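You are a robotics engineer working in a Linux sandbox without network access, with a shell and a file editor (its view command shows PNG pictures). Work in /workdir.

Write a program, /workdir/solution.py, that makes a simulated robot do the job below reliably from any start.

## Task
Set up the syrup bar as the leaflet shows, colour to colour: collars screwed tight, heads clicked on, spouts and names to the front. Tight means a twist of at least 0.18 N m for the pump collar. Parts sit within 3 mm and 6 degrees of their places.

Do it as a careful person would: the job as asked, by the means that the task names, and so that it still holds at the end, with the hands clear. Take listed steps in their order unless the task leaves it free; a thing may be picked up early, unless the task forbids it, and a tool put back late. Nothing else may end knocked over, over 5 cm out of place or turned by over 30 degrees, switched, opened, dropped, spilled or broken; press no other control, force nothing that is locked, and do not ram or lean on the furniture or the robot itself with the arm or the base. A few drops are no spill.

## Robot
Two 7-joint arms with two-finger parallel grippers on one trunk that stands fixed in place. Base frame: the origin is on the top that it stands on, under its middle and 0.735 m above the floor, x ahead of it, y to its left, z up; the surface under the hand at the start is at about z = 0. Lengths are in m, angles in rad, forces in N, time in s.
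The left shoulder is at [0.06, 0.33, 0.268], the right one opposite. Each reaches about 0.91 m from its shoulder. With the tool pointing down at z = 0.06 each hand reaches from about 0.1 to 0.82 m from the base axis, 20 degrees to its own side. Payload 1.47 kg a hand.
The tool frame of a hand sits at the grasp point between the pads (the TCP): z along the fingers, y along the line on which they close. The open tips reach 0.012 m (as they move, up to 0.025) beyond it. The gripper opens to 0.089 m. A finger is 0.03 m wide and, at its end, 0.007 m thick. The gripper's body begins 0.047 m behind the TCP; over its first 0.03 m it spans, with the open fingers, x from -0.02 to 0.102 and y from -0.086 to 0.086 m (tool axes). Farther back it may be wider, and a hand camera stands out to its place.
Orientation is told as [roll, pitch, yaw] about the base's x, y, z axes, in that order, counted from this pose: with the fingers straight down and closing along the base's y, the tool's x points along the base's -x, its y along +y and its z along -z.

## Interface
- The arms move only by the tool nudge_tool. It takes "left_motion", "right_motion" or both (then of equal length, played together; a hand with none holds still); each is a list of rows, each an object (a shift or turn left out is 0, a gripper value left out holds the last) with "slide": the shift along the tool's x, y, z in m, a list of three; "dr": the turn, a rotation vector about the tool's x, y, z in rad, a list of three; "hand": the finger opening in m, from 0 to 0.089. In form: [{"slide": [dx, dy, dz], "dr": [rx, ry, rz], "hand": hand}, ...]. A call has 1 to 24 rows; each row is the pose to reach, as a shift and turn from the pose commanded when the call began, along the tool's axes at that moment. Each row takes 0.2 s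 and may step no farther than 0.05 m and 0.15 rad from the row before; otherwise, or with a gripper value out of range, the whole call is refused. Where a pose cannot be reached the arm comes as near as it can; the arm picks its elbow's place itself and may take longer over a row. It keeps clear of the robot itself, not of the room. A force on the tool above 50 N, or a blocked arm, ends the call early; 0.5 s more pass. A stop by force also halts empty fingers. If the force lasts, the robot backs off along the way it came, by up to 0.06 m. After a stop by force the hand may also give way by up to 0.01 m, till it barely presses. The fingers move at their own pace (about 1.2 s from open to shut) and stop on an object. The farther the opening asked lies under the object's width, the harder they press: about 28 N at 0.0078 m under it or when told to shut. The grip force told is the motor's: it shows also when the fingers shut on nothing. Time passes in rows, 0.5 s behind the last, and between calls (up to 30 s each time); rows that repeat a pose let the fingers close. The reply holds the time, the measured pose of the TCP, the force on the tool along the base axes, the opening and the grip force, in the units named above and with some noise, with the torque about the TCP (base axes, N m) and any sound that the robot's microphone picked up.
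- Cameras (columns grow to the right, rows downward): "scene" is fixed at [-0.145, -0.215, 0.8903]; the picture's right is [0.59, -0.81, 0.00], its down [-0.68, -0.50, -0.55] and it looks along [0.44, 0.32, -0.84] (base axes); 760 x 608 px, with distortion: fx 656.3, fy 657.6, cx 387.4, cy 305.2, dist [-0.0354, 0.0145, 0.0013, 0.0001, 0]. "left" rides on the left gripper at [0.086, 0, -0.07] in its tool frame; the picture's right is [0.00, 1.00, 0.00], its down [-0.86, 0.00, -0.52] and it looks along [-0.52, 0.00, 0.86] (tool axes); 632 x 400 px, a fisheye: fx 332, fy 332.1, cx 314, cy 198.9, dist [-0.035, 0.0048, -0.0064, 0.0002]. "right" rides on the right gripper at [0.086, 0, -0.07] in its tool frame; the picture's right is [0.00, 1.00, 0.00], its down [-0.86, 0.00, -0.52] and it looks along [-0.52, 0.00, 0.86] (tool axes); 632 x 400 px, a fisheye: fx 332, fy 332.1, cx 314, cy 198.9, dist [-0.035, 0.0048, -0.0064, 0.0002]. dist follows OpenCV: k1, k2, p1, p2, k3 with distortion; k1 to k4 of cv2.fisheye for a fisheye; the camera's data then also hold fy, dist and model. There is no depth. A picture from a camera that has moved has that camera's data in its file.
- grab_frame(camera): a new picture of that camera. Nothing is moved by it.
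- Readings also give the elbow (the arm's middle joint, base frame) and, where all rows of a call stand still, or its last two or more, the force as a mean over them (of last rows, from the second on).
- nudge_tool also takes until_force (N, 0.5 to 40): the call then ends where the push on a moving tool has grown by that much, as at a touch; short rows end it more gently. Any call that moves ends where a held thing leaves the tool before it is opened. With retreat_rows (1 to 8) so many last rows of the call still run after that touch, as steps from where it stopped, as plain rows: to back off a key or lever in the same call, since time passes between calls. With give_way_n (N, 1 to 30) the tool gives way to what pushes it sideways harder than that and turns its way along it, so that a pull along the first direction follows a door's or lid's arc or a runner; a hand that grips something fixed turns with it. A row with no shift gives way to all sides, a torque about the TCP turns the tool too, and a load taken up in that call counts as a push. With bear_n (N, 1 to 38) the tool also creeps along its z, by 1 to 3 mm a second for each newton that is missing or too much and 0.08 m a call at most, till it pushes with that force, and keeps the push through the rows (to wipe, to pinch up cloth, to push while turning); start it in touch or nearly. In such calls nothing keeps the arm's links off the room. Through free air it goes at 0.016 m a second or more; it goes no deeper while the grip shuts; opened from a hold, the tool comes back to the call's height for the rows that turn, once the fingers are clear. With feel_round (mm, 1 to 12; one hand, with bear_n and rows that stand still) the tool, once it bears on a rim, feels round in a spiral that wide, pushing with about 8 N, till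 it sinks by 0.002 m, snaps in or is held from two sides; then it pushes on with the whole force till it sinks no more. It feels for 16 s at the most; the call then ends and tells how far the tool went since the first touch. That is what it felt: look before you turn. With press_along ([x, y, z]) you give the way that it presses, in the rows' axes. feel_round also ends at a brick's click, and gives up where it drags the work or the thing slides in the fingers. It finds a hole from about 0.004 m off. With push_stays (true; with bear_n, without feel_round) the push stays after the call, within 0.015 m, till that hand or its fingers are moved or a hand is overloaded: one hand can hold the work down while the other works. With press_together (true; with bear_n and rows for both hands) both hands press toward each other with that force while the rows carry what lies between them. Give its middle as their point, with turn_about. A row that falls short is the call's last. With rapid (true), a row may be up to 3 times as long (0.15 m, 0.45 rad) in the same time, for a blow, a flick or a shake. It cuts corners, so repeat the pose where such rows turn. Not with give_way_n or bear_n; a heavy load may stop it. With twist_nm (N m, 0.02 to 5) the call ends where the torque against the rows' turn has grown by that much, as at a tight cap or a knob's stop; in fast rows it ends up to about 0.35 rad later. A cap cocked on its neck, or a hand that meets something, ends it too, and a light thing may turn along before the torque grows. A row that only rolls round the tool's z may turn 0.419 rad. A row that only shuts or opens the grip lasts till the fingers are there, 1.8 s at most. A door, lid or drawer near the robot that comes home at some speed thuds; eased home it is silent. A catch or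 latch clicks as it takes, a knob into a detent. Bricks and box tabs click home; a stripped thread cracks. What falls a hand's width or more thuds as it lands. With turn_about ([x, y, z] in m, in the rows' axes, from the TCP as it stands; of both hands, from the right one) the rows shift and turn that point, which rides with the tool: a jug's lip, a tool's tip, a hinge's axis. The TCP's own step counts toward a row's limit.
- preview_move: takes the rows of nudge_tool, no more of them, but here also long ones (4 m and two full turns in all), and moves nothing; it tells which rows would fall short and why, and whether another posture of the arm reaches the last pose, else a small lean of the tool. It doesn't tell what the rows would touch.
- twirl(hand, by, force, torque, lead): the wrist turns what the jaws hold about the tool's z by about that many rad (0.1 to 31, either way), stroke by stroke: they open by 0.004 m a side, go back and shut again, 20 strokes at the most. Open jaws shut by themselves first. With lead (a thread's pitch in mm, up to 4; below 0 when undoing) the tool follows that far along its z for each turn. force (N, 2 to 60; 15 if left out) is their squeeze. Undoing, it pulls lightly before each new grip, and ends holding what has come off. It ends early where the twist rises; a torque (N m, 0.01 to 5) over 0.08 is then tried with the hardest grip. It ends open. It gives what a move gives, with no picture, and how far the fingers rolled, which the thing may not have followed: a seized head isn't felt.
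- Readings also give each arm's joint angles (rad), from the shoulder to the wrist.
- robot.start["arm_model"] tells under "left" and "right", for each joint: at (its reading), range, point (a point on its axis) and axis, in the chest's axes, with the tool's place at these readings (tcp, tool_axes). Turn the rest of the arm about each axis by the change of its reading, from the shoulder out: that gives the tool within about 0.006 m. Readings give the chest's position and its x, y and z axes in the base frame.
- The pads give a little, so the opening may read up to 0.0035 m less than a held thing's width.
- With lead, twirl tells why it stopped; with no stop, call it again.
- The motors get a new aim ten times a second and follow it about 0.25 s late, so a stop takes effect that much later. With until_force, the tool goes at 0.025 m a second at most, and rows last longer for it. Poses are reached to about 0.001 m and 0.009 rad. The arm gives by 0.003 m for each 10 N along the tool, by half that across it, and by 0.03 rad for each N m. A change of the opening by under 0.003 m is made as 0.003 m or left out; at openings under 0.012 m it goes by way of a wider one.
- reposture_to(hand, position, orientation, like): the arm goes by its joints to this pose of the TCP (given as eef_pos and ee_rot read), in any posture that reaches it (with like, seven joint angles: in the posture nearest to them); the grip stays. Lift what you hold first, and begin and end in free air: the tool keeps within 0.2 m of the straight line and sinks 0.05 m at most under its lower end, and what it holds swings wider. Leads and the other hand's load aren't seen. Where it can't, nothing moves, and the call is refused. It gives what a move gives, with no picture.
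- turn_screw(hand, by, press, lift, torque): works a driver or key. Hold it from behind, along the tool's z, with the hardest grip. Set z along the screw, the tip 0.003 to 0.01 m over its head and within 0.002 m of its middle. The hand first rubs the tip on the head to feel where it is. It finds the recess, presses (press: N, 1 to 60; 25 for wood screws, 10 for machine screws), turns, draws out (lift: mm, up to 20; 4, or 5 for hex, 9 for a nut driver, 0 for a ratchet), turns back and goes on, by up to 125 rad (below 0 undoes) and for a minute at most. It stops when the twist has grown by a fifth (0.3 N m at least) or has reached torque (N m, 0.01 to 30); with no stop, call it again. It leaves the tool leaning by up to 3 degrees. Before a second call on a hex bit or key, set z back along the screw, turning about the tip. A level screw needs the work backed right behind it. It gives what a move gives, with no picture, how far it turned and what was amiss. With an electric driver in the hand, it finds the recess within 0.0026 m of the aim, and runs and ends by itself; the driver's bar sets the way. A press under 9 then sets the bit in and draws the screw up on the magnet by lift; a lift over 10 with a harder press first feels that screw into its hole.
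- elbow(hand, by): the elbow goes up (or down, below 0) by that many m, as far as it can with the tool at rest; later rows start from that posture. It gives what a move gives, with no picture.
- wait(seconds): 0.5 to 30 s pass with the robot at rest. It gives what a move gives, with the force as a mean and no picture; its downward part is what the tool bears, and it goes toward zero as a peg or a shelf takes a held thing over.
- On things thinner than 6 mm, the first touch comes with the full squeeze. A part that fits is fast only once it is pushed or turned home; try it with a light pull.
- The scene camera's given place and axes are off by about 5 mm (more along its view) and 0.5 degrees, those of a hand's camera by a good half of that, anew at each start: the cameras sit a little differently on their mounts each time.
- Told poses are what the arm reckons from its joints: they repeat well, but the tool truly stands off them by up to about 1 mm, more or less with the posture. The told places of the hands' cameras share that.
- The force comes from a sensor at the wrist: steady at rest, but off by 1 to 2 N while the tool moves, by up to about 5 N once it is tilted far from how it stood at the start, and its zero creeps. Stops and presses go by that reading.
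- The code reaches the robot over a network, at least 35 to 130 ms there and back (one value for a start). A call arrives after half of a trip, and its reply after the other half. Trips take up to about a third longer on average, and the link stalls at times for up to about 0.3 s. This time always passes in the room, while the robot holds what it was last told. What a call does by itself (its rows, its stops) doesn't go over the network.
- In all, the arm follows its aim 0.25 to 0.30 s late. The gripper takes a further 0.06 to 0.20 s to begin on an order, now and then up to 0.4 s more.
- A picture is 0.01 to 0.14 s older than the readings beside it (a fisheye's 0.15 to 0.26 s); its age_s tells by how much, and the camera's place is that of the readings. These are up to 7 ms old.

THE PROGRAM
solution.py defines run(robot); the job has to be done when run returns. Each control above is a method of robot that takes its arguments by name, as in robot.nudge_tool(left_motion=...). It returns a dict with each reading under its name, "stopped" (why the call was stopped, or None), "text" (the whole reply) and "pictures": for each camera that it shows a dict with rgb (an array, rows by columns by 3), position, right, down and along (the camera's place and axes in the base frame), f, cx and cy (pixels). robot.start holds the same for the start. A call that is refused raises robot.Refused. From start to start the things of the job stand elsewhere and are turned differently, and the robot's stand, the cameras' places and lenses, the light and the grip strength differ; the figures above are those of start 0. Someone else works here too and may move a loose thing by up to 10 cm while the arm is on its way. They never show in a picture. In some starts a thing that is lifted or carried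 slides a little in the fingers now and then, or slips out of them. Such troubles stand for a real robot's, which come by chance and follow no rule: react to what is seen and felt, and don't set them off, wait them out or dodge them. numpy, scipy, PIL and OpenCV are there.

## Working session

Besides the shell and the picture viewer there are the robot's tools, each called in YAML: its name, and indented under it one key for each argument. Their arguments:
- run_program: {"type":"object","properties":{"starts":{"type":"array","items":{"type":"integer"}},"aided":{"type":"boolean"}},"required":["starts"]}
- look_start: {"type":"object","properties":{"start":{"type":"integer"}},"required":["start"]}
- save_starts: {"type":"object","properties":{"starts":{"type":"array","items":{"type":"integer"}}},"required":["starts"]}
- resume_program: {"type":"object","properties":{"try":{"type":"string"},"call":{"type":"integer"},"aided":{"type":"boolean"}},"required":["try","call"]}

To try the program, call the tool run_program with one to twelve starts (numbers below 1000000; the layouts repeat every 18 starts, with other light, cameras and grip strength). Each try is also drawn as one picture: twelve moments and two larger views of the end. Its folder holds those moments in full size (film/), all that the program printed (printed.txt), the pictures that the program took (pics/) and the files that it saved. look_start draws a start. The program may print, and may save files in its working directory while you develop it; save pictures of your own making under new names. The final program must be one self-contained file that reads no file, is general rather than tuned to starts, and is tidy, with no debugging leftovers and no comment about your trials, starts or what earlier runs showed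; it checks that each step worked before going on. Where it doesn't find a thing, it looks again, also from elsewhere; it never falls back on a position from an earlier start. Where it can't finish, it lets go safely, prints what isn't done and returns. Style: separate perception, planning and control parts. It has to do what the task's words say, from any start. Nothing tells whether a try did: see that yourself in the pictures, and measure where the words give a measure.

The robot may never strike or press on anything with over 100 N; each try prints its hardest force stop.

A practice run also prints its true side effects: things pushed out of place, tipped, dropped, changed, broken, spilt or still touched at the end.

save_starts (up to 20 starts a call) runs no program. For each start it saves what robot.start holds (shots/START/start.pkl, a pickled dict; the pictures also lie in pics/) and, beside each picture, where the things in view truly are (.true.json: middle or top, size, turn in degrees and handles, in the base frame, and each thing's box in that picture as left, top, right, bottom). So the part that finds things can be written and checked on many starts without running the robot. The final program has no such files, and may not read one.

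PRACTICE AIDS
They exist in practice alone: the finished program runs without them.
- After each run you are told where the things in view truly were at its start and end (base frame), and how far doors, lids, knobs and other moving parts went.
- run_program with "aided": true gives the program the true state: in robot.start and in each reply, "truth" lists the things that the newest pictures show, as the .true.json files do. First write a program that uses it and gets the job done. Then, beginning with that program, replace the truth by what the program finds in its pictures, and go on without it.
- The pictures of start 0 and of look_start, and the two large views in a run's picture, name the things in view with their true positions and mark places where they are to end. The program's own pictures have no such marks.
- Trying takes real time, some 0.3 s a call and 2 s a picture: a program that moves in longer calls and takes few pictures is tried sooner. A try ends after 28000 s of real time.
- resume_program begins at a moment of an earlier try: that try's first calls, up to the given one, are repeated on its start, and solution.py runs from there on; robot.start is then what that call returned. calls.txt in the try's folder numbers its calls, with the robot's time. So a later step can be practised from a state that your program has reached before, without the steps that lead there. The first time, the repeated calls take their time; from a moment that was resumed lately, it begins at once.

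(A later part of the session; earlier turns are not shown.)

```bash
cd /workdir && cat src/e_scene.py
```

```text
# ======================================================================================
# Perception: what is known about the room
# ======================================================================================

def turns(count, period, origin=(0, 0, 0)):
    return [flat_pose(0, 0, k * period / count) @ pose_of(origin) for k in range(count)]


def facing_robot(pose):
    return pose @ flat_pose(0, 0, np.pi * (pose[:3, 1] @ pose[:3, 3] < 0))


# How things stand before they are picked up, in the order in which they are looked for.
RESTS = {'caddy': turns(72, 2 * np.pi, (0, -POCKET_Y, 0)), 'bottle': turns(6, np.pi / 2),
         'card': turns(18, np.pi, HOLDER_FLOOR * UP), 'head': turns(24, 2 * np.pi),
         'pump': turns(1, 0, RACK_TOP * UP), 'collar': turns(1, 0)}
# How parts come to lie when they have fallen: turns about their z, then about x, then about y (degrees).
FALLS = {'bottle': [(0, 90, 0), (0, 65, 0), (0, 115, 0), (0, 30, 0), (0, 180, 0)],
         'pump': [(0, tilt, 0) for tilt in (85, 102, 65, 40, 125)],
         'collar': [(0, 90, 0), (0, 40, 0)],
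         'head': [(0, 180, 0), (77, 83, 0), (-77, 83, 0)],
         'card': [(0, 90, 0), (0, 65, 0), (0, 90, 25), (0, 25, 0), (0, 90, 65)]}
ANY_WAY = (0.006, 0.006, 0.006, 0.15, 0.15, 0.15)
ON_ITS_FOOT = (0.006, 0.006, 0, 0, 0, 0.15)
NEARLY_KNOWN = (0.003, 0.003, 0, 0, 0, 0.08)
IN_ITS_ROW = (0.003, 0.003, 0, 0, 0, 0)
IN_THE_CADDY = (0.003, 0.003, 0, 0, 0, 0.02)
ON_ITS_SEAT = (0.002, 0.002, 0.003, 0, 0, 0.15)
HELD_FAST = (0.0006, 0.0005, 0.0005, 0, 0, 0)
SLIPPED = (0.003, 0.0005, 0.003, 0.005, 0.1, 0)
TWISTING = {'head': 0.05, 'card': 0.01}     # how far these may turn between the pads unnoticed
RECOGNISED, STILL_THERE = 0.4, 0.28      # the shares of an outline that have to show


class Scene:
    """The things in the room. Those that are not found, or are in a hand, have no pose."""

    def __init__(self):
        self.leaflet, self.caddy, self.rack, self.holder = map(Thing, ('leaflet', 'caddy', 'rack', 'holder'))
        self.walls = {facing: Thing('wall') for facing in (0, np.pi / 2, -np.pi / 2)}
        self.parts = {kind: {colour: Thing(kind, colour) for colour in COLOURS} for kind in SEAT_HEIGHTS}
        self.loose = [self.caddy] + [part for kind in list(RESTS)[1:] for part in self.parts[kind].values()]
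        self.fixtures = [self.leaflet, self.rack, self.holder, *self.walls.values()]
        self.stands = {'pump': self.rack, 'card': self.holder}
        self.last_seen = {}
        self.upset = set()  # parts that may have fallen over
        self.homes = {}     # where things stood before a hand slid them
        self.snags = []     # tool poses on the way to which the present step has gone wrong

    @property
    def things(self):
        return self.loose + self.fixtures + self.snags

    def others(self, thing):
        return [each for each in self.things if each is not thing]

    def supports(self, part):
        return [self.parts[kind][part.colour] for kind in BENEATH[part.kind]] or [self.caddy]

    def seat(self, part):
        """Where a part belongs: squared to the caddy, and in line with the parts beneath it."""
        seat, beneath = seat_of(part.kind, part.colour, self.caddy.pose), self.supports(part)[0]
        if beneath is not self.caddy:
            seat[:2, 3] = beneath.pose[:2, 3]
        return seat

    def is_seated(self, thing):
        return self.caddy.pose is not None and is_at_seat(thing, self.caddy.pose)

    def lose(self, *things):
        for thing in things:
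            if thing.pose is not None:
                self.last_seen[thing], thing.pose = thing.pose, None

    def missing(self):
        return [thing for thing in self.loose if thing.pose is None]

    def find_room(self, views):
        if self.leaflet.pose is None:
            anchors = itertools.product(np.arange(0.38, 0.63, 0.08), np.arange(-0.2, 0.3, 0.08),
                                        np.radians(np.arange(-114, -65, 4)))
            self.leaflet.pose = best_match(self.leaflet, views, [], [flat_pose(*anchor) for anchor in anchors], 0.048)[1]
        if self.leaflet.pose is not None:
            adjust([self.leaflet], [view for view in views if view.fisheye], [], (0.02, 0.02, 0, 0, 0, 0.1), reaches=(8, 4))
        for facing, wall in self.walls.items():
            wall.pose = find_wall(views, [self.leaflet], facing)

    def free_cells(self):
        """The cells of the table on which a thing that is not yet found may stand."""
        cells = np.insert(TABLE_GRID[1::3, 1::3], 2, 0.015, axis=2)
        solid = [thing for thing in self.things if thing not in self.stands.values()]
        free = ((obstacles_of(solid).distance(cells) > 0.004)
                & (obstacles_of(self.walls.values()).distance(cells) > 0.02)
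                & (gaps_between(cells, 0, FEET) > 0) & (cells[..., 0] > 0))
        return free.repeat(3, 0).repeat(3, 1)

    def find(self, thing, views, least=RECOGNISED):
        """Looks for a thing all over the table, where it was last seen and where it belongs."""
        thing.pose, best, rests = None, (0.0, None), RESTS[thing.kind]
        if thing is self.caddy and thing in self.last_seen:     # once filled, it looks alike both ways round
            rests = [rest for rest in rests if rest[:3, 0] @ self.last_seen[thing][:3, 0] > 0]
        spots = list(guesses(thing, views, self.things, rests, self.free_cells()))
        if thing in self.last_seen:
            spots.append([self.last_seen[thing]])
            if self.caddy.pose is not None:
                spots.append([seat_of(thing.kind, thing.colour, self.caddy.pose)])
        for poses in spots:
            thing.pose = best_match(thing, views, self.things, poses, 0.016)[1]
            if thing.pose is not None:
                adjust([thing], views, self.things, ON_ITS_FOOT, reaches=(5, 3, 2))
                share, seen = support(thing, views, self.things)
                thing.score = share, seen  #D
                if share > least and seen > 0.5 and share * seen / (seen + 1) > best[0]:
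                    best = share * seen / (seen + 1), thing.pose
        thing.pose = best[1]
        if thing.pose is not None:
            self.follow_up(thing)

    def follow_up(self, thing):
        """Places what goes with a thing that has been found: its stand, its load, or what it hides beneath it."""
        if thing.kind in self.stands:
            self.place_stand(thing.kind)
        if thing is self.caddy and thing in self.last_seen:
            for part in self.loose:
                if is_at_seat(part, self.last_seen[thing]):
                    part.pose = thing.pose @ inverse(self.last_seen[thing]) @ part.pose
        for beneath in self.supports(thing) if self.is_seated(thing) else ():
            if beneath.pose is None:
                beneath.pose = self.last_seen.get(beneath)

    def landing_spots(self, part, views):
        """Yields the points, near the table or near something on it, at which a fallen part may lie."""
        heights = np.array([0.005, 0.02, 0.035, 0.055, 0.09, 0.115, 0.135, 0.175])
        cells = np.array([np.insert(TABLE_GRID[1::3, 1::3], 2, height, axis=2) for height in heights])
        bearers = obstacles_of(thing for thing in self.things if thing.kind not in ('wall', 'leaflet'))
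        allowed = ((np.minimum(bearers.distance(cells), cells[..., 2]) < length(part.solids[0].half) + 0.01)
                   & (obstacles_of(self.walls.values()).distance(cells) > 0)
                   & (gaps_between(cells, 0, MAST_BALLS) > 0) & (cells[..., 0] > -0.03))
        return blobs(part, views, self.things, heights, allowed.repeat(3, 1).repeat(3, 2))

    def recognise(self, part, spot, views):
        """Finds a part near a spot, however it lies, in close views from several sides."""
        heights = np.arange(max(spot[2] - 0.04, 0.002), spot[2] + 0.04, 0.006)
        spot = next(blobs(part, views, self.things, heights, length(TABLE_GRID - spot[:2]) < 0.05), spot)
        falls = [pose_of(turn=Rotation.from_euler('zxy', fall, degrees=True).as_matrix()) for fall in FALLS[part.kind]]
        rests = [RESTS[part.kind][0]] + [raised(fall, -carry(fall, part.corners)[:, 2].min()) for fall in falls]
        best = RECOGNISED, None
        for rest, (slack, weight) in itertools.product(rests, ((ON_ITS_FOOT, 1.0), (ANY_WAY, 0.9))):
            poses = [turn @ rest for turn in turns(36, 2 * np.pi)]
            poses = [shifted(pose, (spot - (pose @ part.solids[0].frame)[:3, 3]) * np.sign(slack[:3])) for pose in poses]
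            part.pose = best_match(part, views, self.things, poses, 0.024)[1]
            if part.pose is not None:
                adjust([part], views, self.things, slack, reaches=(12, 9, 6, 4, 3, 2), pivot=pose_of(spot))
                share, seen = support(part, views, self.things)
                DBG.tried(part, share, seen)  #D
                if weight * share * seen / (seen + 0.2) > best[0]:
                    best = weight * share * seen / (seen + 0.2), part.pose
        part.pose = best[1]
        part.score = best[0]  #D
        if part.pose is not None:
            self.read_mark(part, views)

    def read_mark(self, part, views):
        """Settles which way round a card or a collar is; where the views don't tell, it stays as believed."""
        if part.kind in MARKS:
            poses = [part.pose] + [part.pose @ flip for flip in MARKS[part.kind].flips]
            DBG.say('marks', part, np.round([pattern(part, pose, views, self.things) for pose in poses], 2))  #D
            part.pose = max(poses, key=lambda pose: pattern(part, pose, views, self.things))

    def place_stand(self, kind):
        """The rack and the holder stand under their rows of three. Cards face the robot, square to their row."""
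        stand = self.stands[kind]
        row = [part for part in self.parts[kind].values()
               if part.pose is not None and np.allclose(part.pose[2], RESTS[kind][0][2], atol=0.001)]
        spots = np.array([part.pose[:2, 3] for part in row])
        if len(row) == 3 and abs(cdist(spots, spots).max() - 2 * PITCH[kind]) < 0.015:
            along = np.linalg.svd(spots - spots.mean(0))[2][0]
            stand.pose = facing_robot(flat_pose(*spots.mean(0), np.arctan2(along[1], along[0])))
        for card in row if kind == 'card' else ():
            in_row = stand.pose is not None and abs((inverse(stand.pose) @ card.pose)[1, 3]) < 0.008
            card.pose = pose_of(card.pose[:3, 3], stand.pose[:3, :3]) if in_row else facing_robot(card.pose)

    def survey(self, views, mounts):
        """Finds what is missing, then fits all things and the cameras' mounts together; twice over."""
        for least in (0.7 * RECOGNISED, RECOGNISED):
            for thing in self.loose:
                if thing.pose is None or support(thing, views, self.things)[0] < 0.5:
                    self.find(thing, views, least)
            adjust([thing for thing in self.loose if thing.pose is not None], views, self.things, ON_ITS_FOOT, mounts)
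            for kind in self.stands:
                self.place_stand(kind)

    def refit(self, body, views, slack=None):
        """Fits things that stand together to close views; tells whether the newest view still shows them."""
        before = [thing.pose for thing in body]
        slack = slack or (IN_ITS_ROW if body[0].kind == 'card' else NEARLY_KNOWN)
        adjust(body, views, self.things, slack, reaches=(9, 6, 4, 3, 2, 2), pivot=pose_of(body[0].pose[:3, 3]))
        shares, seen = np.array([support(thing, views[-1:], self.things) for thing in body]).T
        DBG.fit(body, views, shares, seen)  #D
        if seen.max() > 0.25 and shares @ seen > STILL_THERE * seen.sum():
            return True
        for thing, pose in zip(body, before):
            thing.pose = pose
        return seen.max() <= 0.25

    def fit_slot(self, card, view):
        """Refines the caddy's pose by the slot of this card alone."""
        seat = self.seat(card)
        slot = Thing('slot', pose=seat)
        adjust([slot], [view], [], IN_THE_CADDY, reaches=(8, 6, 4, 3, 2), pivot=seat)
        DBG.say('   slot', ((inverse(seat) @ slot.pose)[:2, 3] * 1000).round(1))  #D
        self.caddy.pose = levelled(slot.pose @ inverse(seat) @ self.caddy.pose)

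    def gone(self, things, views):
        """Those of the things that the views should show well and don't."""
        lost = []
        for thing in things:
            before = thing.pose
            adjust([thing], views, self.things, NEARLY_KNOWN, reaches=(6, 3))
            share, seen = support(thing, views, self.things)
            thing.pose = before
            if seen > 0.6 and share < 0.5 * STILL_THERE:
                lost.append(thing)
        return lost

    def fit_held(self, part, pads, views, slack, twisting):
        slack = slack[:5] + (twisting * TWISTING.get(part.kind, 0),)
        adjust([part], views, self.things, slack, reaches=(4, 3, 2, 2), pivot=pads)

    def track_held(self, hold, tool, view):
        """Refines a held part's pose; returns the share of its outline that the hand's view confirms."""
        part = Thing(hold.part.kind, hold.part.colour, tool @ hold.in_hand, held=True)
        self.fit_held(part, tool @ hold.pads(), [view], HELD_FAST, 1)
        outline = Outline(part, part.pose, view, scenery_for(part, view, self.things))
        ends = np.abs(outline.normals[:, 0]) < 0.85       # the edges along the fingers stay when it slips
        agreement = 0.0
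        if ends.any():
            miss, clear = outline.edges(3)
            agreement = np.mean(((np.abs(miss) < 1.8) & (clear > 0.3))[ends])
        DBG.fit([part], [view], [agreement], [0], 'held')  #D
        view.robot_solids = view.robot_solids + part.placed()
        hold.in_hand = inverse(tool) @ part.pose
        return agreement

    def locate_held(self, hold, tool, views):
        """Finds a part anew that may have slid, swung and twisted between the pads; tells whether it is seen."""
        part, pads = Thing(hold.part.kind, hold.part.colour, held=True), tool @ hold.pads()
        twists = np.linspace(-1, 1, 5) if part.kind in TWISTING else [0]
        best = STILL_THERE, None
        for slid, spans in ((0, (0.008,)), (0.01, (0.02, 0.008))):
            part.pose = shifted(tool @ hold.in_hand, slid * tool[:3, 2])
            for span in spans:
                slips = [pads @ pose_of(turn=(0, 30 * span * swing, 15 * span * twist)) @ inverse(pads) @ part.pose
                         for swing in np.linspace(-1, 1, int(1000 * span) + 1) for twist in twists]
                match = best_match(part, views, self.things, slips, span, tool[:3, [0, 2]].T)[1]
                part.pose = part.pose if match is None else match
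            for _ in range(2):
                self.fit_held(part, pads, views, SLIPPED, 5)
            best = max(best, (support(part, views, self.things)[0], part.pose), key=lambda each: each[0])
        part.pose = best[1]
        if part.pose is None:
            return False
        DBG.fit([part], views, *[support(part, [view], self.things)[:1] for view in (views[0], views[-1])], 'shown')  #D
        if hold.part in self.upset and part.kind == 'card':
            self.read_mark(part, views)
        hold.in_hand = inverse(tool) @ part.pose
        return True
```

```bash
cd /workdir && cat src/f_planning.py
```

```text
# ======================================================================================
# Planning: grasps, clearances and paths
# ======================================================================================

class Grip(NamedTuple):
    pinch: tuple        # in the part's frame
    pad: tuple          # the same point in the tool's frame
    floor: float        # the fingertips stay above this height of the part
    width: float
    opening: float
    squeeze: float      # the opening asked for to hold it
    yaws: tuple         # of the tool about the pinch
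    leans: tuple        # of the tool about the closing line, best first; below 0 lowers the camera
    fits: tuple         # the yaws at which the part fits its seat
    entry: float = 0.0  # height above its seat at which it may first touch
    force: float = 0.0  # with which it is set on its seat
    proud: float = 0.0  # how far above its seat it rests until it is fastened
    spare: float = 0.0  # how much higher still it may be let go
    end: tuple = (0, 0, 0)      # turns all this about the pinch, to take another end than the top


ROUND = tuple(np.arange(12) * np.pi / 6)
SQUARE = ROUND[::3]
ACROSS = (np.pi / 2, -np.pi / 2)
ABOUT_ACROSS = tuple(np.outer((1, 0.8, 1.2), ACROSS).flat)
UPRIGHT = (0, -0.25, 0.25, -0.45)
GRIPS = {
    'bottle': Grip((0, 0, 0.078), (0, 0, 0.009), 0.05, 0.0495, 0.076, 0.0, SQUARE, UPRIGHT + (0.45, -0.65, 0.65),
                   SQUARE, entry=0.026, force=6, spare=0.012),
    'pump': Grip((0, 0, 0.011), (0, 0, 0.019), 0.0045, 0.0147, 0.035, 0.0, ROUND, UPRIGHT,
                 ROUND, entry=0.108, force=5, spare=0.012),
    'collar': Grip((0, 0, 0.009), (0, 0, 0.017), 0.002, 0.037, 0.056, 0.0, ROUND, UPRIGHT,
                   ROUND, entry=0.057, force=4, proud=0.006, spare=0.006),
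    'head': Grip((0, 0, 0.021), (0, 0, 0.007), 0.003, 0.0255, 0.045, 0.0, ABOUT_ACROSS, UPRIGHT,
                 (0,), entry=0.013, force=11, proud=0.006, spare=0.0025),
    'card': Grip((0, 0, 0.038), (-0.006, 0, 0.0155), 0.02, 0.052, 0.064, 0.048, ACROSS[:1],
                 (-0.55, -0.47, -0.65, -0.4, -0.8), (0,), entry=0.016, force=4, spare=0.008),
    'caddy': Grip((0, -0.0328, 0.025), (0, 0, 0.017), 0.018, 0.0485, 0.066, 0.0, (0, np.pi), UPRIGHT[:3], (0,)),
    'rack': Grip((0, 0, 0.116), (0, 0, 0.006), 0.09, 0.044, 0.066, 0.0, (0, np.pi), UPRIGHT, (0,)),
}


def end_grip(kind, middle, cover, depth, end=(0, np.pi, 0), **changes):
    """A grip from any side that leaves the other end of a part free for the other hand.

    The fingers cover the part from its end to this far beyond the middle, and their tips pass its axis by the depth.
    """
    leans = (0, *np.outer((1, 0.9, 1.1, 0.8, 1.2, 0.7, 1.3, 0.55, 0.2), ACROSS).flat)
    return GRIPS[kind]._replace(pinch=(0, 0, middle), floor=middle - cover, leans=leans, fits=(), end=end, **changes,
                                pad=(0, 0, fingertip(changes.get('width', GRIPS[kind].width)) - depth))


# The grips by which a fallen part goes from the table, and from hand to hand, to its seat.
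RESCUES = {
    'bottle': (GRIPS['bottle'], end_grip('bottle', 0.06, -0.005, 0.014)),
    'pump': (GRIPS['pump']._replace(yaws=SQUARE), end_grip('pump', 0, -0.003, 0.006, width=0.0164, yaws=SQUARE)),
    'collar': (GRIPS['collar']._replace(yaws=SQUARE), end_grip('collar', 0.009, 0.007, 0.007)),
    'head': (GRIPS['head']._replace(floor=0.013),
             end_grip('head', 0.01, 0, 0.006, width=0.021, opening=0.034, yaws=SQUARE + (0.23, -0.23, 2.91, -2.91))),
    'card': (GRIPS['card'], *[end_grip('card', 0.023, cover, 0.002, (0, turn, 0), yaws=ACROSS, width=width,
                                       opening=width + 0.009, squeeze=width - 0.004)
                              for cover in (-0.006, 0.012) for turn, width in zip(SQUARE, (0.052, 0.046) * 2)]),
}
# Further grips that only serve to get a part out of a corner: the bottle's neck, the pump's stem and its tube.
HAULS = {
    'bottle': (end_grip('bottle', 0.112, 0.01, 0.008, (0, 0, 0), width=0.028, opening=0.045),),
    'pump': (end_grip('pump', 0.036, 0.012, 0.004, (0, 0, 0), width=0.008, opening=0.022, yaws=SQUARE),
             end_grip('pump', -0.05, 0.015, 0.003, width=0.0055, opening=0.02, yaws=SQUARE)),
}
OVER_ALL = 0.215        # nothing on the table but the leaflet is this high
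ROOMY = 0.015           # more clearance than this earns nothing
SWEEP = np.array([0.5, 0.5, 0.3, 0.3, 0.2, 0.2, 0.08])      # about how far a radian of each joint moves the hand
DETOURS = np.random.default_rng(0).normal(size=(80, 7)) * [0.4, 0.4, 0, 0.5, 0.2, 0.4, 1.0]


def tool_down(x, y, z, yaw, lean=0.0):
    return flat_pose(x, y, yaw, z) @ pose_of(turn=TOOL_DOWN) @ pose_of(turn=(0, lean, 0))


def lowest_fingertip(tool, gap):
    return carry(tool, [(x, y * (gap / 2 + 0.007), fingertip(gap)) for x in (-0.015, 0.015) for y in (-1, 1)])[:, 2].min()


def grasps_of(grip):
    """Tool poses in a part's frame, each with a price for being less handy."""
    for yaw, (rank, lean) in itertools.product(grip.yaws, enumerate(grip.leans)):
        tool = tool_down(*grip.pinch, yaw, lean) @ inverse(pose_of(grip.pad))
        tool = raised(tool, max(grip.floor - lowest_fingertip(tool, grip.width), 0))
        yield turn_about(grip.pinch, grip.end) @ tool, 0.25 * rank


def gripped(kind, grip, seen, grasp):
    """The pose in the tool's frame of a part that was seen there, once the pads have centred and squared it."""
    in_hand = pose_of(seen[:3, 3], grasp[:3, :3].T) if kind == 'bottle' else seen
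    return shifted(in_hand, carry(seen, grip.pinch) * [1, 0, 1] - carry(in_hand, grip.pinch))


def upright_lean(in_hand):
    """The lean of the tool at which a held part is upright."""
    return np.arctan2(in_hand[0, 2], -in_hand[2, 2])


def finger_balls(gap):
    tip = fingertip(gap)
    return [(x, sign * (gap / 2 + out), tip - back, radius) for sign in (-1, 1)
            for xs, out, back, radius in (((-0.011, 0, 0.011), 0.004, 0.0045, 0.0045), ((-0.011, 0.011), 0.004, 0.014, 0.005),
                                          ((-0.007, 0.007), 0.008, 0.028, 0.009), ((-0.007, 0.007), 0.008, 0.043, 0.009),
                                          ((0,), 0.019, 0.064, 0.017), ((0,), 0.022, 0.085, 0.02))
            for x in xs]


def load_balls(thing, in_hand):
    """Balls in the tool's frame that cover a held part."""
    balls = []
    for solid in thing.solids:
        radius = length(solid.half[:2]) if solid.corner < solid.half[0] else solid.half[0]
        balls += [(*carry(in_hand @ solid.frame, (0, 0, z)), radius)
                  for z in np.linspace(-1, 1, 5) * max(solid.half[2] - radius / 2, 0)]
    return balls


def headroom(tool, balls):
    """How far the tool has to rise for the balls that ride on it to pass over everything."""
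    balls = np.vstack([LINK_BALLS[LINK_BALLS[:, 0] == TOOL, 1:], balls])
    return OVER_ALL - (carry(tool, balls[:, :3])[:, 2] - balls[:, 3]).min()


def column(tool, balls):
    """Tool poses on the way straight up from this one to where it can travel."""
    rise = max(headroom(tool, balls), 0.04)
    return [raised(tool, share * rise) for share in (0, 0.08, 0.2, 0.4, 0.7, 1)]


def other(side):
    return SIDES[1 - SIDES.index(side)]


def high_posture(side, heading, radius, height, roll=0.0):
    """A posture with the tool pointing down; the heading counts outward from straight ahead."""
    heading = -MIRROR[side] * heading
    x, y = SHOULDER[side][:2] + radius * np.array([np.cos(heading), np.sin(heading)])
    return postures_for(side, [tool_down(x, y, height, heading + np.pi - MIRROR[side] * roll)])[0][0]


PARKS = {side: [high_posture(side, heading, *fold) for heading in (0.8, 1.3, 0.3, 1.8, 2.3, 2.8, -0.2)
                for fold in ((0.3, 0.42), (0.42, 0.42), (0.3, 0.42, 1.5), (0.2, 0.42, 1.5), (0.42, 0.55))]
         for side in SIDES}


def gaps_between(middles, radii, balls):
    """For balls at an array of places, the gap to the nearest of a list of fixed balls."""
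    return (cdist(middles.reshape(-1, 3), balls[:, :3]) - balls[:, 3]).min(1).reshape(middles.shape[:-1]) - radii


def body_room(gap):
    """What a gap between parts of the robot is worth: the robot itself keeps them 1 to 3 cm apart."""
    return 0.6 * (gap - 0.014)


class Space:
    """The room that one arm has among the things, the mast and the other arm."""

    def __init__(self, side, things, riding, idle=None, idle_riding=tuple(finger_balls(WIDE_OPEN))):
        """riding: balls of the fingers and their load; idle: the other arm's posture, if it is settled."""
        self.side, self.riding = side, riding
        self.obstacles = obstacles_of(things)
        balls = np.column_stack(arm_balls(other(side), np.zeros(7) if idle is None else idle, idle_riding))
        self.bodies = np.vstack([balls[:6] if idle is None else balls, MAST_BALLS])
        self.snags = [thing.pose for thing in things if (thing.kind, thing.colour) == ('snag', side)]
        self.links = np.concatenate([LINK_BALLS[:, 0], np.full(len(riding), TOOL + 1)])

    def from_bodies(self, postures):
        middles, radii = arm_balls(self.side, postures, self.riding)
        return body_room(gaps_between(middles, radii, self.bodies)[:, self.links >= 2].min(1))

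    def clearance(self, postures, floor=0.0):
        """The least gap round the arm at each posture. Down at the table the hand needs less room."""
        middles, radii = arm_balls(self.side, postures, self.riding)
        low, far, fingers = self.links <= 2, self.links >= 5, self.links > TOOL
        things = np.minimum(self.obstacles.distance(middles), middles[..., 2] - floor) - radii
        things -= np.select([self.links < TOOL, self.links == TOOL], [0.01, 0.002], 0.0)
        if not floor:
            things[:, self.links == TOOL] *= 1.6
            things[:, fingers] = 4 * (self.obstacles.distance(middles[:, fingers]) - radii[fingers])
        itself = body_room(length(middles[:, far, None] - middles[:, None, low]) - radii[far, None] - radii[low])
        return np.min([things[:, self.links > 2].min(1), itself.min((1, 2)), self.from_bodies(postures)], axis=0)

    def rate(self, columns):
        """For lists of tool poses: the postures along each and its price, which is inf where it is not clear."""
        columns = np.asarray(columns)
        joints, valid = postures_for(self.side, columns.reshape(-1, 4, 4))
        joints, valid = joints.reshape(*columns.shape[:2], 7), valid.reshape(columns.shape[:2]).all(1)
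        valid &= np.abs(np.diff(joints, axis=1)).max((1, 2), initial=0) < 1.0
        gap = np.full(len(columns), -1.0)
        if valid.any():
            gap[valid] = self.clearance(joints[valid].reshape(-1, 7)).reshape(valid.sum(), -1).min(1)
        price = (2 * (1 - np.minimum(gap / ROOMY, 1)) + 2 * (np.abs(joints[..., 6]).max(1) / 2.85) ** 6
                 + ramp(joints[..., 3].max(1), 2.9, 3.15) + 0.6 * ramp(-joints[..., 3].min(1), -1.9, -0.7)
                 + ramp(np.abs(joints[..., 4]).max(1), 0.8, 2.0)
                 + sum(1.5 * ramp(-np.abs((columns[:, 0] - snag) * [1, 1, 1, 10]).max((1, 2)), -0.8, 0)
                       for snag in self.snags))
        return joints, np.where(gap > 0, price, np.inf)

    def path(self, start, goal):
        """Postures that lead from start to goal high over the table, or None."""
        floor = OVER_ALL - 0.02
        at_ends = self.clearance(np.array([start, goal]), floor).min() - 0.003
        routes = [[goal]]
        for radius, height in ((0.42, 0.42), (0.3, 0.42), (0.2, 0.42), (0.2, 0.32), (0.3, 0.5), (0.16, 0.5),
                               (0.55, 0.38)):
            bent = high_posture(self.side, 0, radius, height) * [0, 1, 1, 1, 1, 1, 0]
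            leave, arrive = (bent + end * [1, 0, 0, 0, 0, 0, 1] for end in (start, goal))
            routes += [[(leave + arrive) / 2, goal], [leave, goal], [arrive, goal], [leave, arrive, goal]]
        detours = (start + goal) / 2 + DETOURS
        routes += [[via, goal] for via in detours[in_range(detours)] if tool_at(self.side, via)[2, 2] < -0.8]
        for needed, route in itertools.product((ROOMY, 0.005), routes):
            legs = list(zip([start] + route, route))
            swept = np.vstack([np.linspace(a, b, 2 + int(np.abs(b - a) @ SWEEP / 0.012)) for a, b in legs])
            if self.clearance(swept, floor).min() >= min(needed, at_ends):
                return [stop for a, b in legs for stop in np.linspace(a, b, 2 + int(np.abs(b - a)[:6].max()))[1:]]
        return None


def parks_for(side, postures, things, riding, idle):
    """Postures of the other arm that leave room for these of this arm, the best first."""
    parks = [idle] + list(itertools.compress(PARKS[other(side)], Space(
        other(side), things, finger_balls(WIDE_OPEN)).clearance(np.array(PARKS[other(side)])) > ROOMY))
    room = np.minimum([Space(side, [], riding, park).from_bodies(postures).min() for park in parks], 0.03).round(3)
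    return [parks[k] for k in np.argsort(-room, kind='stable') if room[k] > 0]


def plan_travel(side, postures, things, riding, now):
    """Paths for the other arm to make way and for this arm to reach the last of the postures, or None."""
    idle = other(side)
    aside = Space(idle, things, finger_balls(WIDE_OPEN), now[side], riding)
    for park in parks_for(side, postures, things, riding, now[idle]):
        away = [] if park is now[idle] else aside.path(now[idle], park)
        there = None if away is None else Space(side, things, riding, park).path(now[side], postures[-1])
        if there:
            return away, there
    return None


def plan_sidestep(side, tool, things, riding, idle, distances):
    """The tool pose, at one of these distances from the given one, from which the way up is clearest."""
    shifts = np.unique([(distance * np.cos(a), distance * np.sin(a), 0) for distance in distances for a in ROUND], axis=0)
    stages = [(share, 0) for share in (0.4, 0.7)] + [(1, up) for up in np.linspace(0, headroom(tool, riding), 16)]
    postures, valid = postures_for(side, [shifted(tool, share * shift + up * UP) for shift in shifts for share, up in stages])
    room = np.where(valid, Space(side, things, riding, idle).clearance(postures), -1).reshape(len(shifts), -1).min(1)
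    return shifted(tool, shifts[np.argmax(np.minimum(room, ROOMY) - 0.05 * length(shifts))])


class Reach(NamedTuple):
    price: float
    side: str
    choice: int             # which of the tool poses on offer
    postures: np.ndarray    # from the tool pose up to where the arm travels


def reaches(tools, things, fingers, loads=None, sides=SIDES):
    """The ways to get to any of the tool poses from above, the cheapest first; loads has balls for each pose."""
    columns, found = [column(tool, fingers + load) for tool, load in zip(tools, loads or itertools.repeat([]))], []
    for side in sides:
        postures, prices = Space(side, things, fingers).rate(columns)
        found += [Reach(prices[k], side, k, postures[k]) for k in np.flatnonzero(np.isfinite(prices))]
    return sorted(found, key=lambda reach: reach.price)


def has_room(reach, things, fingers, now):
    return bool(parks_for(reach.side, reach.postures, things, fingers, now[other(reach.side)]))


class Transfer(NamedTuple):
    price: float
    thing: Thing
    grip: Grip
    grasp: np.ndarray       # the tool's pose in the thing's frame
    pick: Reach
    put: Reach = None


def plan_transfer(thing, goal, things, now):
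    """The best grasp with which one arm can both take a thing and set it at the goal, or None."""
    grip = GRIPS[thing.kind]
    things, fingers = [each for each in things if each is not thing], finger_balls(grip.opening)
    grasps, handiness = zip(*grasps_of(grip))
    loads = [load_balls(thing, inverse(grasp)) for grasp in grasps] if thing.kind in SEAT_HEIGHTS else None
    picks, puts = (reaches([pose @ grasp for grasp in grasps], things, fingers, loads) for pose in (thing.pose, goal))
    turned = np.array([[flat_pose(0, 0, fit) @ grasp for fit in grip.fits] for grasp in grasps])
    alike = (np.abs(turned[:, :, None] - np.array(grasps)).max((3, 4)) < 1e-6).any(1)
    pairs = [Transfer(pick.price + put.price + handiness[pick.choice], thing, grip, grasps[pick.choice], pick, put)
             for pick in picks for put in puts if pick.side == put.side and alike[pick.choice, put.choice]]
    return next((pair for pair in sorted(pairs, key=lambda pair: pair.price)
                 if has_room(pair.pick, things, fingers, now) and has_room(pair.put, things, fingers, now)), None)


def plan_put(part, in_hand, seat, things, side, now):
    """The way to bring a held part to its seat, its choice being one of the yaws that fit; or None."""
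    grip = GRIPS[part.kind]
    fingers, loads = finger_balls(grip.opening), [load_balls(part, in_hand)] * len(grip.fits)
    ways = reaches([seat @ flat_pose(0, 0, fit) @ inverse(in_hand) for fit in grip.fits], things, fingers, loads, [side])
    return next((way for way in ways if has_room(way, things, fingers, now)), None)


def plan_press(seat, things, now):
    """The way to press a head on to this seat with shut fingers, or None; and the tool's pose once it is home."""
    tools, fingers = [seat @ tool_down(0, 0, HEAD_TOP + fingertip(0), yaw) for yaw in ROUND], finger_balls(0)
    way = min((way for way in reaches(tools, things, fingers) if has_room(way, things, fingers, now)),
              key=lambda way: way.price + 0.2 * np.abs(way.postures[0] - now[way.side]).max(), default=None)
    return way, way and tools[way.choice]


def with_rolls(postures):
    """The postures, and those through which the wrist may roll from the first."""
    return np.vstack([[[*postures[0][:6], roll] for roll in np.linspace(-3, 3, 21)], postures])


def can_twirl(side, posture, things, idle):
    space = Space(side, things, finger_balls(GRIPS['collar'].opening), idle)
    return tool_at(side, posture)[2, 2] < -0.999 and space.clearance(with_rolls([posture])).min() > 0.002


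def plan_twirl(collar, things, now):
    """An upright grasp of a seated collar, where possible with room for the wrist to roll all round; or None."""
    things, fingers = [each for each in things if each is not collar], finger_balls(GRIPS['collar'].opening)
    grasps = [grasp for grasp, price in grasps_of(GRIPS['collar']) if not price]
    ways = reaches([collar.pose @ grasp for grasp in grasps], things, fingers)
    rolling = [way._replace(postures=with_rolls(way.postures)) for way in ways if can_twirl(way.side, way.postures[0], things, None)]
    return next((Transfer(way.price, collar, GRIPS['collar'], grasps[way.choice], way) for way in rolling + ways
                 if has_room(way, things, fingers, now)), None)


def fitting_price(part, caddy, fixtures, now):
    """How awkward a part is to fit as the last of its kind, with the caddy at this pose."""
    fitted = [Thing(kind, colour, seat_of(kind, colour, caddy)) for kind in KINDS[:KINDS.index(part.kind) + 1]
              for colour in COLOURS if (kind, colour) != (part.kind, part.colour)]
    things = [Thing('caddy', None, caddy), *fitted, *fixtures]
    transfer = plan_transfer(part, seat_of(part.kind, part.colour, caddy), things, now)
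    return transfer.price if transfer else np.inf


def slides_of(thing, home, things, distances, angles):
    """Yields the poses round its home to which a thing can be slid without touching anything, each with a price."""
    obstacles = obstacles_of(each for each in things if each is not thing)
    rim = np.array(list(itertools.product(np.linspace(-1, 1, 21), np.linspace(-1, 1, 9), (0.2, 1)))) * thing.corners.max(0)
    for distance, angle in itertools.product(distances, angles):
        for heading in np.arange(12 if distance else 1) * np.pi / 6:
            goal = shifted(home, distance * np.array([np.cos(heading), np.sin(heading), 0])) @ flat_pose(0, 0, angle)
            swept = np.vstack(np.linspace(carry(thing.pose, rim), carry(goal, rim), 4)[1:])
            gaps = obstacles.distance(swept), gaps_between(swept * [1, 1, 0], 0, FEET), swept[:, 0] - 0.02
            if np.min(gaps) > 0.012:
                yield goal, 10 * distance + abs(angle)


def plan_slide(scene, thing, now, price_at, distances, angles, bearable=2.3):
    """The transfer and goal of the slide that makes the cards easiest to fit and hems in no other part, or None.

    price_at(part, pose) is how awkward a part is to fit with the slid thing at that pose.
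    """
    waiting = [part for part in scene.loose[1:] if part.pose is not None and not scene.is_seated(part)]

    def card_price(pose):
        return max((price_at(part, pose) for part in waiting if part.kind == 'card'), default=0.0)

    def hems_in(pose):
        return any(np.isinf(price_at(part, pose)) for part in waiting if apart(part.pose, pose) < 0.25)

    if thing.pose is None or scene.caddy.pose is None:
        return None
    standing = np.inf if hems_in(thing.pose) else card_price(thing.pose)
    if standing < bearable:
        return None
    slides = slides_of(thing, scene.homes.get(thing, thing.pose), scene.things, distances, angles)
    offers = [(card_price(goal), effort, goal) for goal, effort in slides]
    for price, _, goal in sorted(offers, key=lambda offer: offer[0] + offer[1])[:16]:
        transfer = price < standing - 0.6 and plan_transfer(thing, goal, scene.things, now)
        if transfer and not hems_in(goal):
            return transfer, goal
    return None


def plan_caddy_slide(scene, now):
    """A small slide of the empty caddy if its card slots are hard to reach, or a wider one if nothing else helps."""
    def price_at(part, pose):
        price = fitting_price(part, pose, scene.fixtures, now)
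        if part.kind != 'card' or price < 2:
            return price
        without_rack = [thing for thing in scene.fixtures if thing is not scene.rack]
        return min(price, 0.7 + fitting_price(part, pose, without_rack, now))

    return (plan_slide(scene, scene.caddy, now, price_at, (0, 0.044), (0, -0.23, 0.23, -0.45, 0.45))
            or plan_slide(scene, scene.caddy, now, price_at, (0.044, 0.09, 0.14), (0, -0.45, 0.45, -0.9, 0.9), np.inf))


def plan_rack_slide(scene, now):
    """A slide of the empty rack, if it stands in the way of the hand that brings the cards."""
    def price_at(part, pose):
        fixtures = [Thing('rack', None, pose) if thing is scene.rack else thing for thing in scene.fixtures]
        return fitting_price(part, scene.caddy.pose, fixtures, now)

    return plan_slide(scene, scene.rack, now, price_at, (0.04, 0.08, 0.12, 0.17), (0,))


def plan_rack_return(scene, now):
    rack, home = scene.rack, scene.homes.get(scene.rack)
    transfer = home is not None and apart(rack.pose, home) > 0.02 and plan_transfer(rack, home, scene.things, now)
    return transfer and (transfer, home)
```

```bash
cd /workdir && cat src/fa_rescue.py src/g_control.py
```

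```text
# ======================================================================================
# Planning: taking up a fallen part and righting it from hand to hand
# ======================================================================================

PASS_PRICE = 3.0
STAND_OFF = 0.11        # from this far back a hand comes to a part that the other holds
MEETING_PLACES = [pose_of(at, (pitch, 0, yaw)) @ pose_of(turn=(0, roll + 0.1, 0))
                  for at in ((0.28, 0, 0.36), (0.34, 0, 0.42))
                  for pitch, yaw, roll in itertools.product((0, -0.5, 0.5), (0, -0.5, 0.5), ROUND)]


def hand_balls(grip, grasp):
    """Balls in a part's frame that cover a hand as it closes on it, with room to spare round its body."""
    wrist = [(0, 0, z, 0.046) for z in (-0.17, -0.21)]
    body = np.vstack([LINK_BALLS[LINK_BALLS[:, 0] == TOOL, 1:], wrist]) + [0, 0, 0, 0.012]
    balls = np.vstack([body, finger_balls(grip.width), finger_balls(grip.opening)])
    return np.column_stack([carry(grasp, balls[:, :3]), balls[:, 3]])


@functools.cache
def rescue_grasps(kind):
    """Grips, tool poses in the part's frame, prices and hand balls of all ways to hold a fallen part."""
    grips, grasps, prices = zip(*[(grip, grasp, min(price, 1 + 0.2 * price))
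                                  for grip in RESCUES[kind] for grasp, price in grasps_of(grip)])
    return grips, grasps, np.array(prices), np.array(list(map(hand_balls, grips, grasps)))


def leaves_room(hand, kind):
    """For which of the rescue grasps a hand that holds the part leaves room."""
    others = rescue_grasps(kind)[3]
    return gaps_between(others[..., :3], others[..., 3], hand).min(1) > 0.0005


@functools.cache
def possible_passes(kind):
    return np.array([leaves_room(hand, kind) for hand in rescue_grasps(kind)[3]])


def prices_to_seat(part, seat, things, now):
    """For each side and rescue grasp, the price of all the rest of the way to the seat."""
    grips, grasps, handiness, _ = rescue_grasps(part.kind)
    fitting = np.array([bool(grip.fits) for grip in grips])
    prices = {side: np.full(len(grips), np.inf) for side in SIDES}
    for side, k in itertools.product(SIDES, np.flatnonzero(fitting)):
        way = plan_put(part, inverse(grasps[k]), seat, things, side, now)
        if way:
            prices[side][k] = 2 * way.price + handiness[k]
    for side in SIDES * 3:
        onward = np.where(possible_passes(part.kind), prices[other(side)], np.inf).min(1)
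        prices[side] = np.where(fitting, prices[side], onward + PASS_PRICE + handiness)
    return prices


def cheapest_pick(part, offers, things, now, askew):
    """The best of the offers (a grip, a grasp and its price for each side) that a hand can take up, or None."""
    picks = []
    for grip, grasp, prices in offers:
        tool, loads = part.pose @ grasp, [load_balls(part, inverse(grasp))]
        if tool[2, 2] < -0.55 and abs(tool[2, 1]) < askew and lowest_fingertip(tool, grip.width) > -0.0012:
            picks += [Transfer(way.price + prices[way.side] + 5 * abs(tool[2, 1]), part, grip, grasp, way)
                      for way in reaches([tool], things, finger_balls(grip.opening), loads)]
    return next((pick for pick in sorted(picks, key=lambda pick: pick.price) if np.isfinite(pick.price)
                 and has_room(pick.pick, things, finger_balls(pick.grip.opening), now)), None)


def plan_rescue(part, seat, things, now):
    """The best way to take up a part, however it lies, so that it can be passed on to its seat; or None."""
    things = [each for each in things if each is not part]
    grips, grasps, _, _ = rescue_grasps(part.kind)
    onward = prices_to_seat(part, seat, things, now)
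    prices = [{side: onward[side][k] for side in SIDES} for k in range(len(grips))]
    return cheapest_pick(part, zip(grips, grasps, prices), things, now, 0.3)


def plan_haul(part, things, now):
    """Any way, even askew, to lift a hemmed-in part so that it can be laid on a free spot; or None."""
    offers = [(grip, grasp @ turn_about(grip.pad, (roll, 0, 0)), dict.fromkeys(SIDES, 4 * abs(roll)))
              for grip in RESCUES[part.kind] + HAULS.get(part.kind, ()) for grasp, _ in grasps_of(grip)
              for roll in (0, -0.25, 0.25, -0.5, 0.5)]
    return cheapest_pick(part, offers, [each for each in things if each is not part], now, 0.6)


class Meeting(NamedTuple):
    price: float
    grip: Grip              # of the hand that takes the part
    grasp: np.ndarray
    postures: dict          # for each side, from the part back to the stand-off


def plan_meeting(grasps, things):
    """The price and both arms' postures for holding a part in the air with these grasps, one for each side."""
    between = unit(grasps['right'][:3, 2] - grasps['left'][:3, 2])
    facing = pose_of(turn=Rotation.align_vectors([(0, 1, 0)], [between])[0].as_matrix())
    prices, postures, fingers = 0.0, {}, finger_balls(WIDE_OPEN)
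    for side in SIDES:
        tools = np.array([[place @ facing @ shifted(grasps[side], -grasps['left'][:3, 3]) @ pose_of((0, 0, -back))
                           for back in np.linspace(0, STAND_OFF, 3)] for place in MEETING_PLACES])
        postures[side], price = Space(side, things, fingers).rate(tools)
        looks_up = 1.5 * ramp(tools[:, 0, 2, :3] @ CAMERA_AXIS, -0.6, 0.6) + 2 * ramp(tools[:, 0, 2, 2], 0, 0.5)
        wrist_flipped = postures[side][..., 5].min(1) < 0.3
        prices = prices + price + looks_up + 3 * wrist_flipped
    for k in np.argsort(prices)[:np.isfinite(prices).sum()]:
        left, right = (np.column_stack(arm_balls(side, postures[side][k, 0]))[LINK_BALLS[:, 0] < TOOL] for side in SIDES)
        if gaps_between(left[:, :3], left[:, 3], right).min() > 0.04:
            return prices[k], {side: postures[side][k] for side in SIDES}
    return np.inf, None


def plan_pass(part, grip, in_hand, seat, things, side, now):
    """The meeting at which the other hand takes over a held part, or None."""
    grips, grasps, _, _ = rescue_grasps(part.kind)
    onward = np.where(leaves_room(hand_balls(grip, inverse(in_hand)), part.kind),
                      prices_to_seat(part, seat, things, now)[other(side)], np.inf)
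    best = Meeting(np.inf, None, None, None)
    for k in np.argsort(onward)[:6]:
        price, postures = plan_meeting({side: inverse(in_hand), other(side): grasps[k]}, things)
        if price + onward[k] < best.price:
            best = Meeting(price + onward[k], grips[k], grasps[k], postures)
    return best if best.grip else None


def plan_set_down(part, in_hand, gap, things, side):
    """The postures and the tool pose with which a held part meets a free spot of the table, or None."""
    riding = finger_balls(gap) + load_balls(part, in_hand)
    tools = [tool_down(x, y, 0, yaw, wrap(upright_lean(in_hand), np.pi / 2))
             for x, y, yaw in itertools.product((0.2, 0.3, 0.4), np.arange(-0.3, 0.55, 0.1), SQUARE)]
    tools = [raised(tool, headroom(tool, riding) - OVER_ALL) for tool in tools]
    ways = reaches(tools, things, riding + [(0, 0, 0.02, 0.06)], sides=[side])
    return (ways[0].postures, tools[ways[0].choice]) if ways else None


# ======================================================================================
# Control: the moves of one arm, and pictures
# ======================================================================================

class Trouble(Exception):
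    """A step did not go as it should."""


class Arm:
    """One arm with its latest readings, its camera's mount and what it holds."""

    def __init__(self, robot, side):
        self.robot, self.side = robot, side
        self.mount = np.eye(4)      # the camera's true pose in the frame of its told pose
        self.hold = None
        self.read(robot.start)

    def read(self, reply):
        position, angles, self.joints, self.force, self.gap = (
            np.array(reply[f'{self.side}_{name}'], float)
            for name in ('eef_pos', 'ee_rot', 'joint angles', 'wrist_force', 'finger_gap'))
        self.pose = pose_of(position, Rotation.from_euler('xyz', angles).as_matrix() @ TOOL_DOWN)
        DBG.reply(reply)  #D
        return reply

    def call(self, control, **arguments):
        try:
            return self.read(control(**arguments))
        except self.robot.Refused as refusal:
            raise Trouble(f'a move of the {self.side} arm was refused: {refusal}') from refusal

    def nudge(self, rows, **options):
        return self.call(self.robot.nudge_tool, **{f'{self.side}_motion': rows}, **options)

    def move(self, target, step=0.03, **options):
        """Goes straight to a tool pose; returns why it stopped early, if it did."""
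        change = inverse(self.pose) @ target
        slide, turn = change[:3, 3], turn_of(change)
        count = int(min(max(length(slide) / step, length(turn) / min(10 * step, 0.1)) + 1, 24))
        return self.nudge([{'slide': (share * slide).tolist(), 'dr': (share * turn).tolist()}
                           for share in np.arange(1, count + 1) / count], **options)['stopped']

    def go(self, target, **options):
        """A move that has to arrive."""
        stopped = self.move(target, **options)
        if stopped or apart(self.pose, target) > 0.008:
            raise Trouble(f'the {self.side} hand did not get through: {stopped or "out of reach"}')

    def push(self, shift):
        """Shifts the commanded pose along the base axes, whatever the tool bears on; returns the reply."""
        count = int(length(shift) / 0.02 + 1)
        return self.nudge([{'slide': (share * shift @ self.pose[:3, :3]).tolist()}
                           for share in np.arange(1, count + 1) / count])

    def feel_down(self):
        """Bears down with what the hand holds, and circles until that sinks into its seat."""
        self.nudge([{}] * 3, bear_n=6, feel_round=2.5, press_along=(-UP @ self.pose[:3, :3]).tolist())

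    def grip(self, opening):
        self.nudge([{'hand': float(opening)}])

    def reposture(self, posture):
        """Goes to a posture by the joints; tells whether the robot took the order."""
        tool = tool_at(self.side, posture)
        angles = Rotation.from_matrix(tool[:3, :3] @ TOOL_DOWN).as_euler('xyz')
        try:
            reply = self.read(self.robot.reposture_to(
                hand=self.side, position=tool[:3, 3].tolist(), orientation=angles.tolist(), like=posture.tolist()))
        except self.robot.Refused:
            DBG.say('REFUSED', self.side, self.joints, posture.round(2))  #D
            return False
        if reply['stopped']:
            raise Trouble(f'the {self.side} arm was stopped: {reply["stopped"]}')
        return True

    def follow(self, postures):
        """Passes through postures. Where the robot finds no way by itself, it is led by shorter steps."""
        for posture in postures:
            for between in np.linspace(self.joints, posture, 5)[1:]:
                if self.reposture(posture):
                    break
                if not self.reposture(between):
                    self.go(tool_at(self.side, between))

    def twirl(self, **options):
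        return self.call(self.robot.twirl, hand=self.side, **options)

    def rest(self):
        """Stands still for a moment; returns the mean force on the tool."""
        self.call(self.robot.wait, seconds=0.5)
        return self.force

    def riding(self):
        """Balls that cover the fingers and what they hold."""
        return finger_balls(self.gap) + (load_balls(self.hold.part, self.hold.in_hand) if self.hold else [])

    def still_holds(self):
        """The held part still stops the fingers, if only with a thinner place."""
        return self.gap > self.hold.grip.squeeze + 0.002

    def is_low(self):
        return headroom(self.pose, self.riding()) > 0.004

    def rise(self):
        if self.is_low():
            self.go(raised(self.pose, headroom(self.pose, self.riding())))

    def release(self, thing):
        self.grip((self.hold.grip if self.hold else GRIPS[thing.kind]).opening)
        self.hold = None
        self.move(raised(self.pose, 0.03), step=0.01)


class Hold:
    """A part in a hand."""

    def __init__(self, part, grip, in_hand, way_back=None):
        self.part, self.grip, self.in_hand, self.way_back = part, grip, in_hand, way_back
        self.agreement = 0.83       # how well the hand's camera should show it while it has not slipped
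        self.in_doubt = False
        self.misses = 0

    def pads(self):
        """The pose between the pads, in the tool's frame, with y on the closing line and z along the part."""
        along = (self.in_hand @ pose_of(turn=self.grip.end))[:3, 2]
        return pose_of(self.grip.pad, (0, np.arctan2(along[0], along[2]), 0))


def view_from(picture, camera, arms):
    """A view from a picture that was taken with the arms as they stand."""
    solids = body_solids({side: arm.joints for side, arm in arms.items()},
                         {side: arm.gap for side, arm in arms.items()}, camera)
    DBG.picture(picture, camera, arms)  #D
    if camera not in arms:
        return View(picture, np.eye(4), solids)
    arm = arms[camera]
    fingertips = Thing('fingertips', pose=arm.pose) if arm.gap > WIDE_OPEN - 0.001 else None
    return View(picture, arm.mount, solids, fingertips)
```

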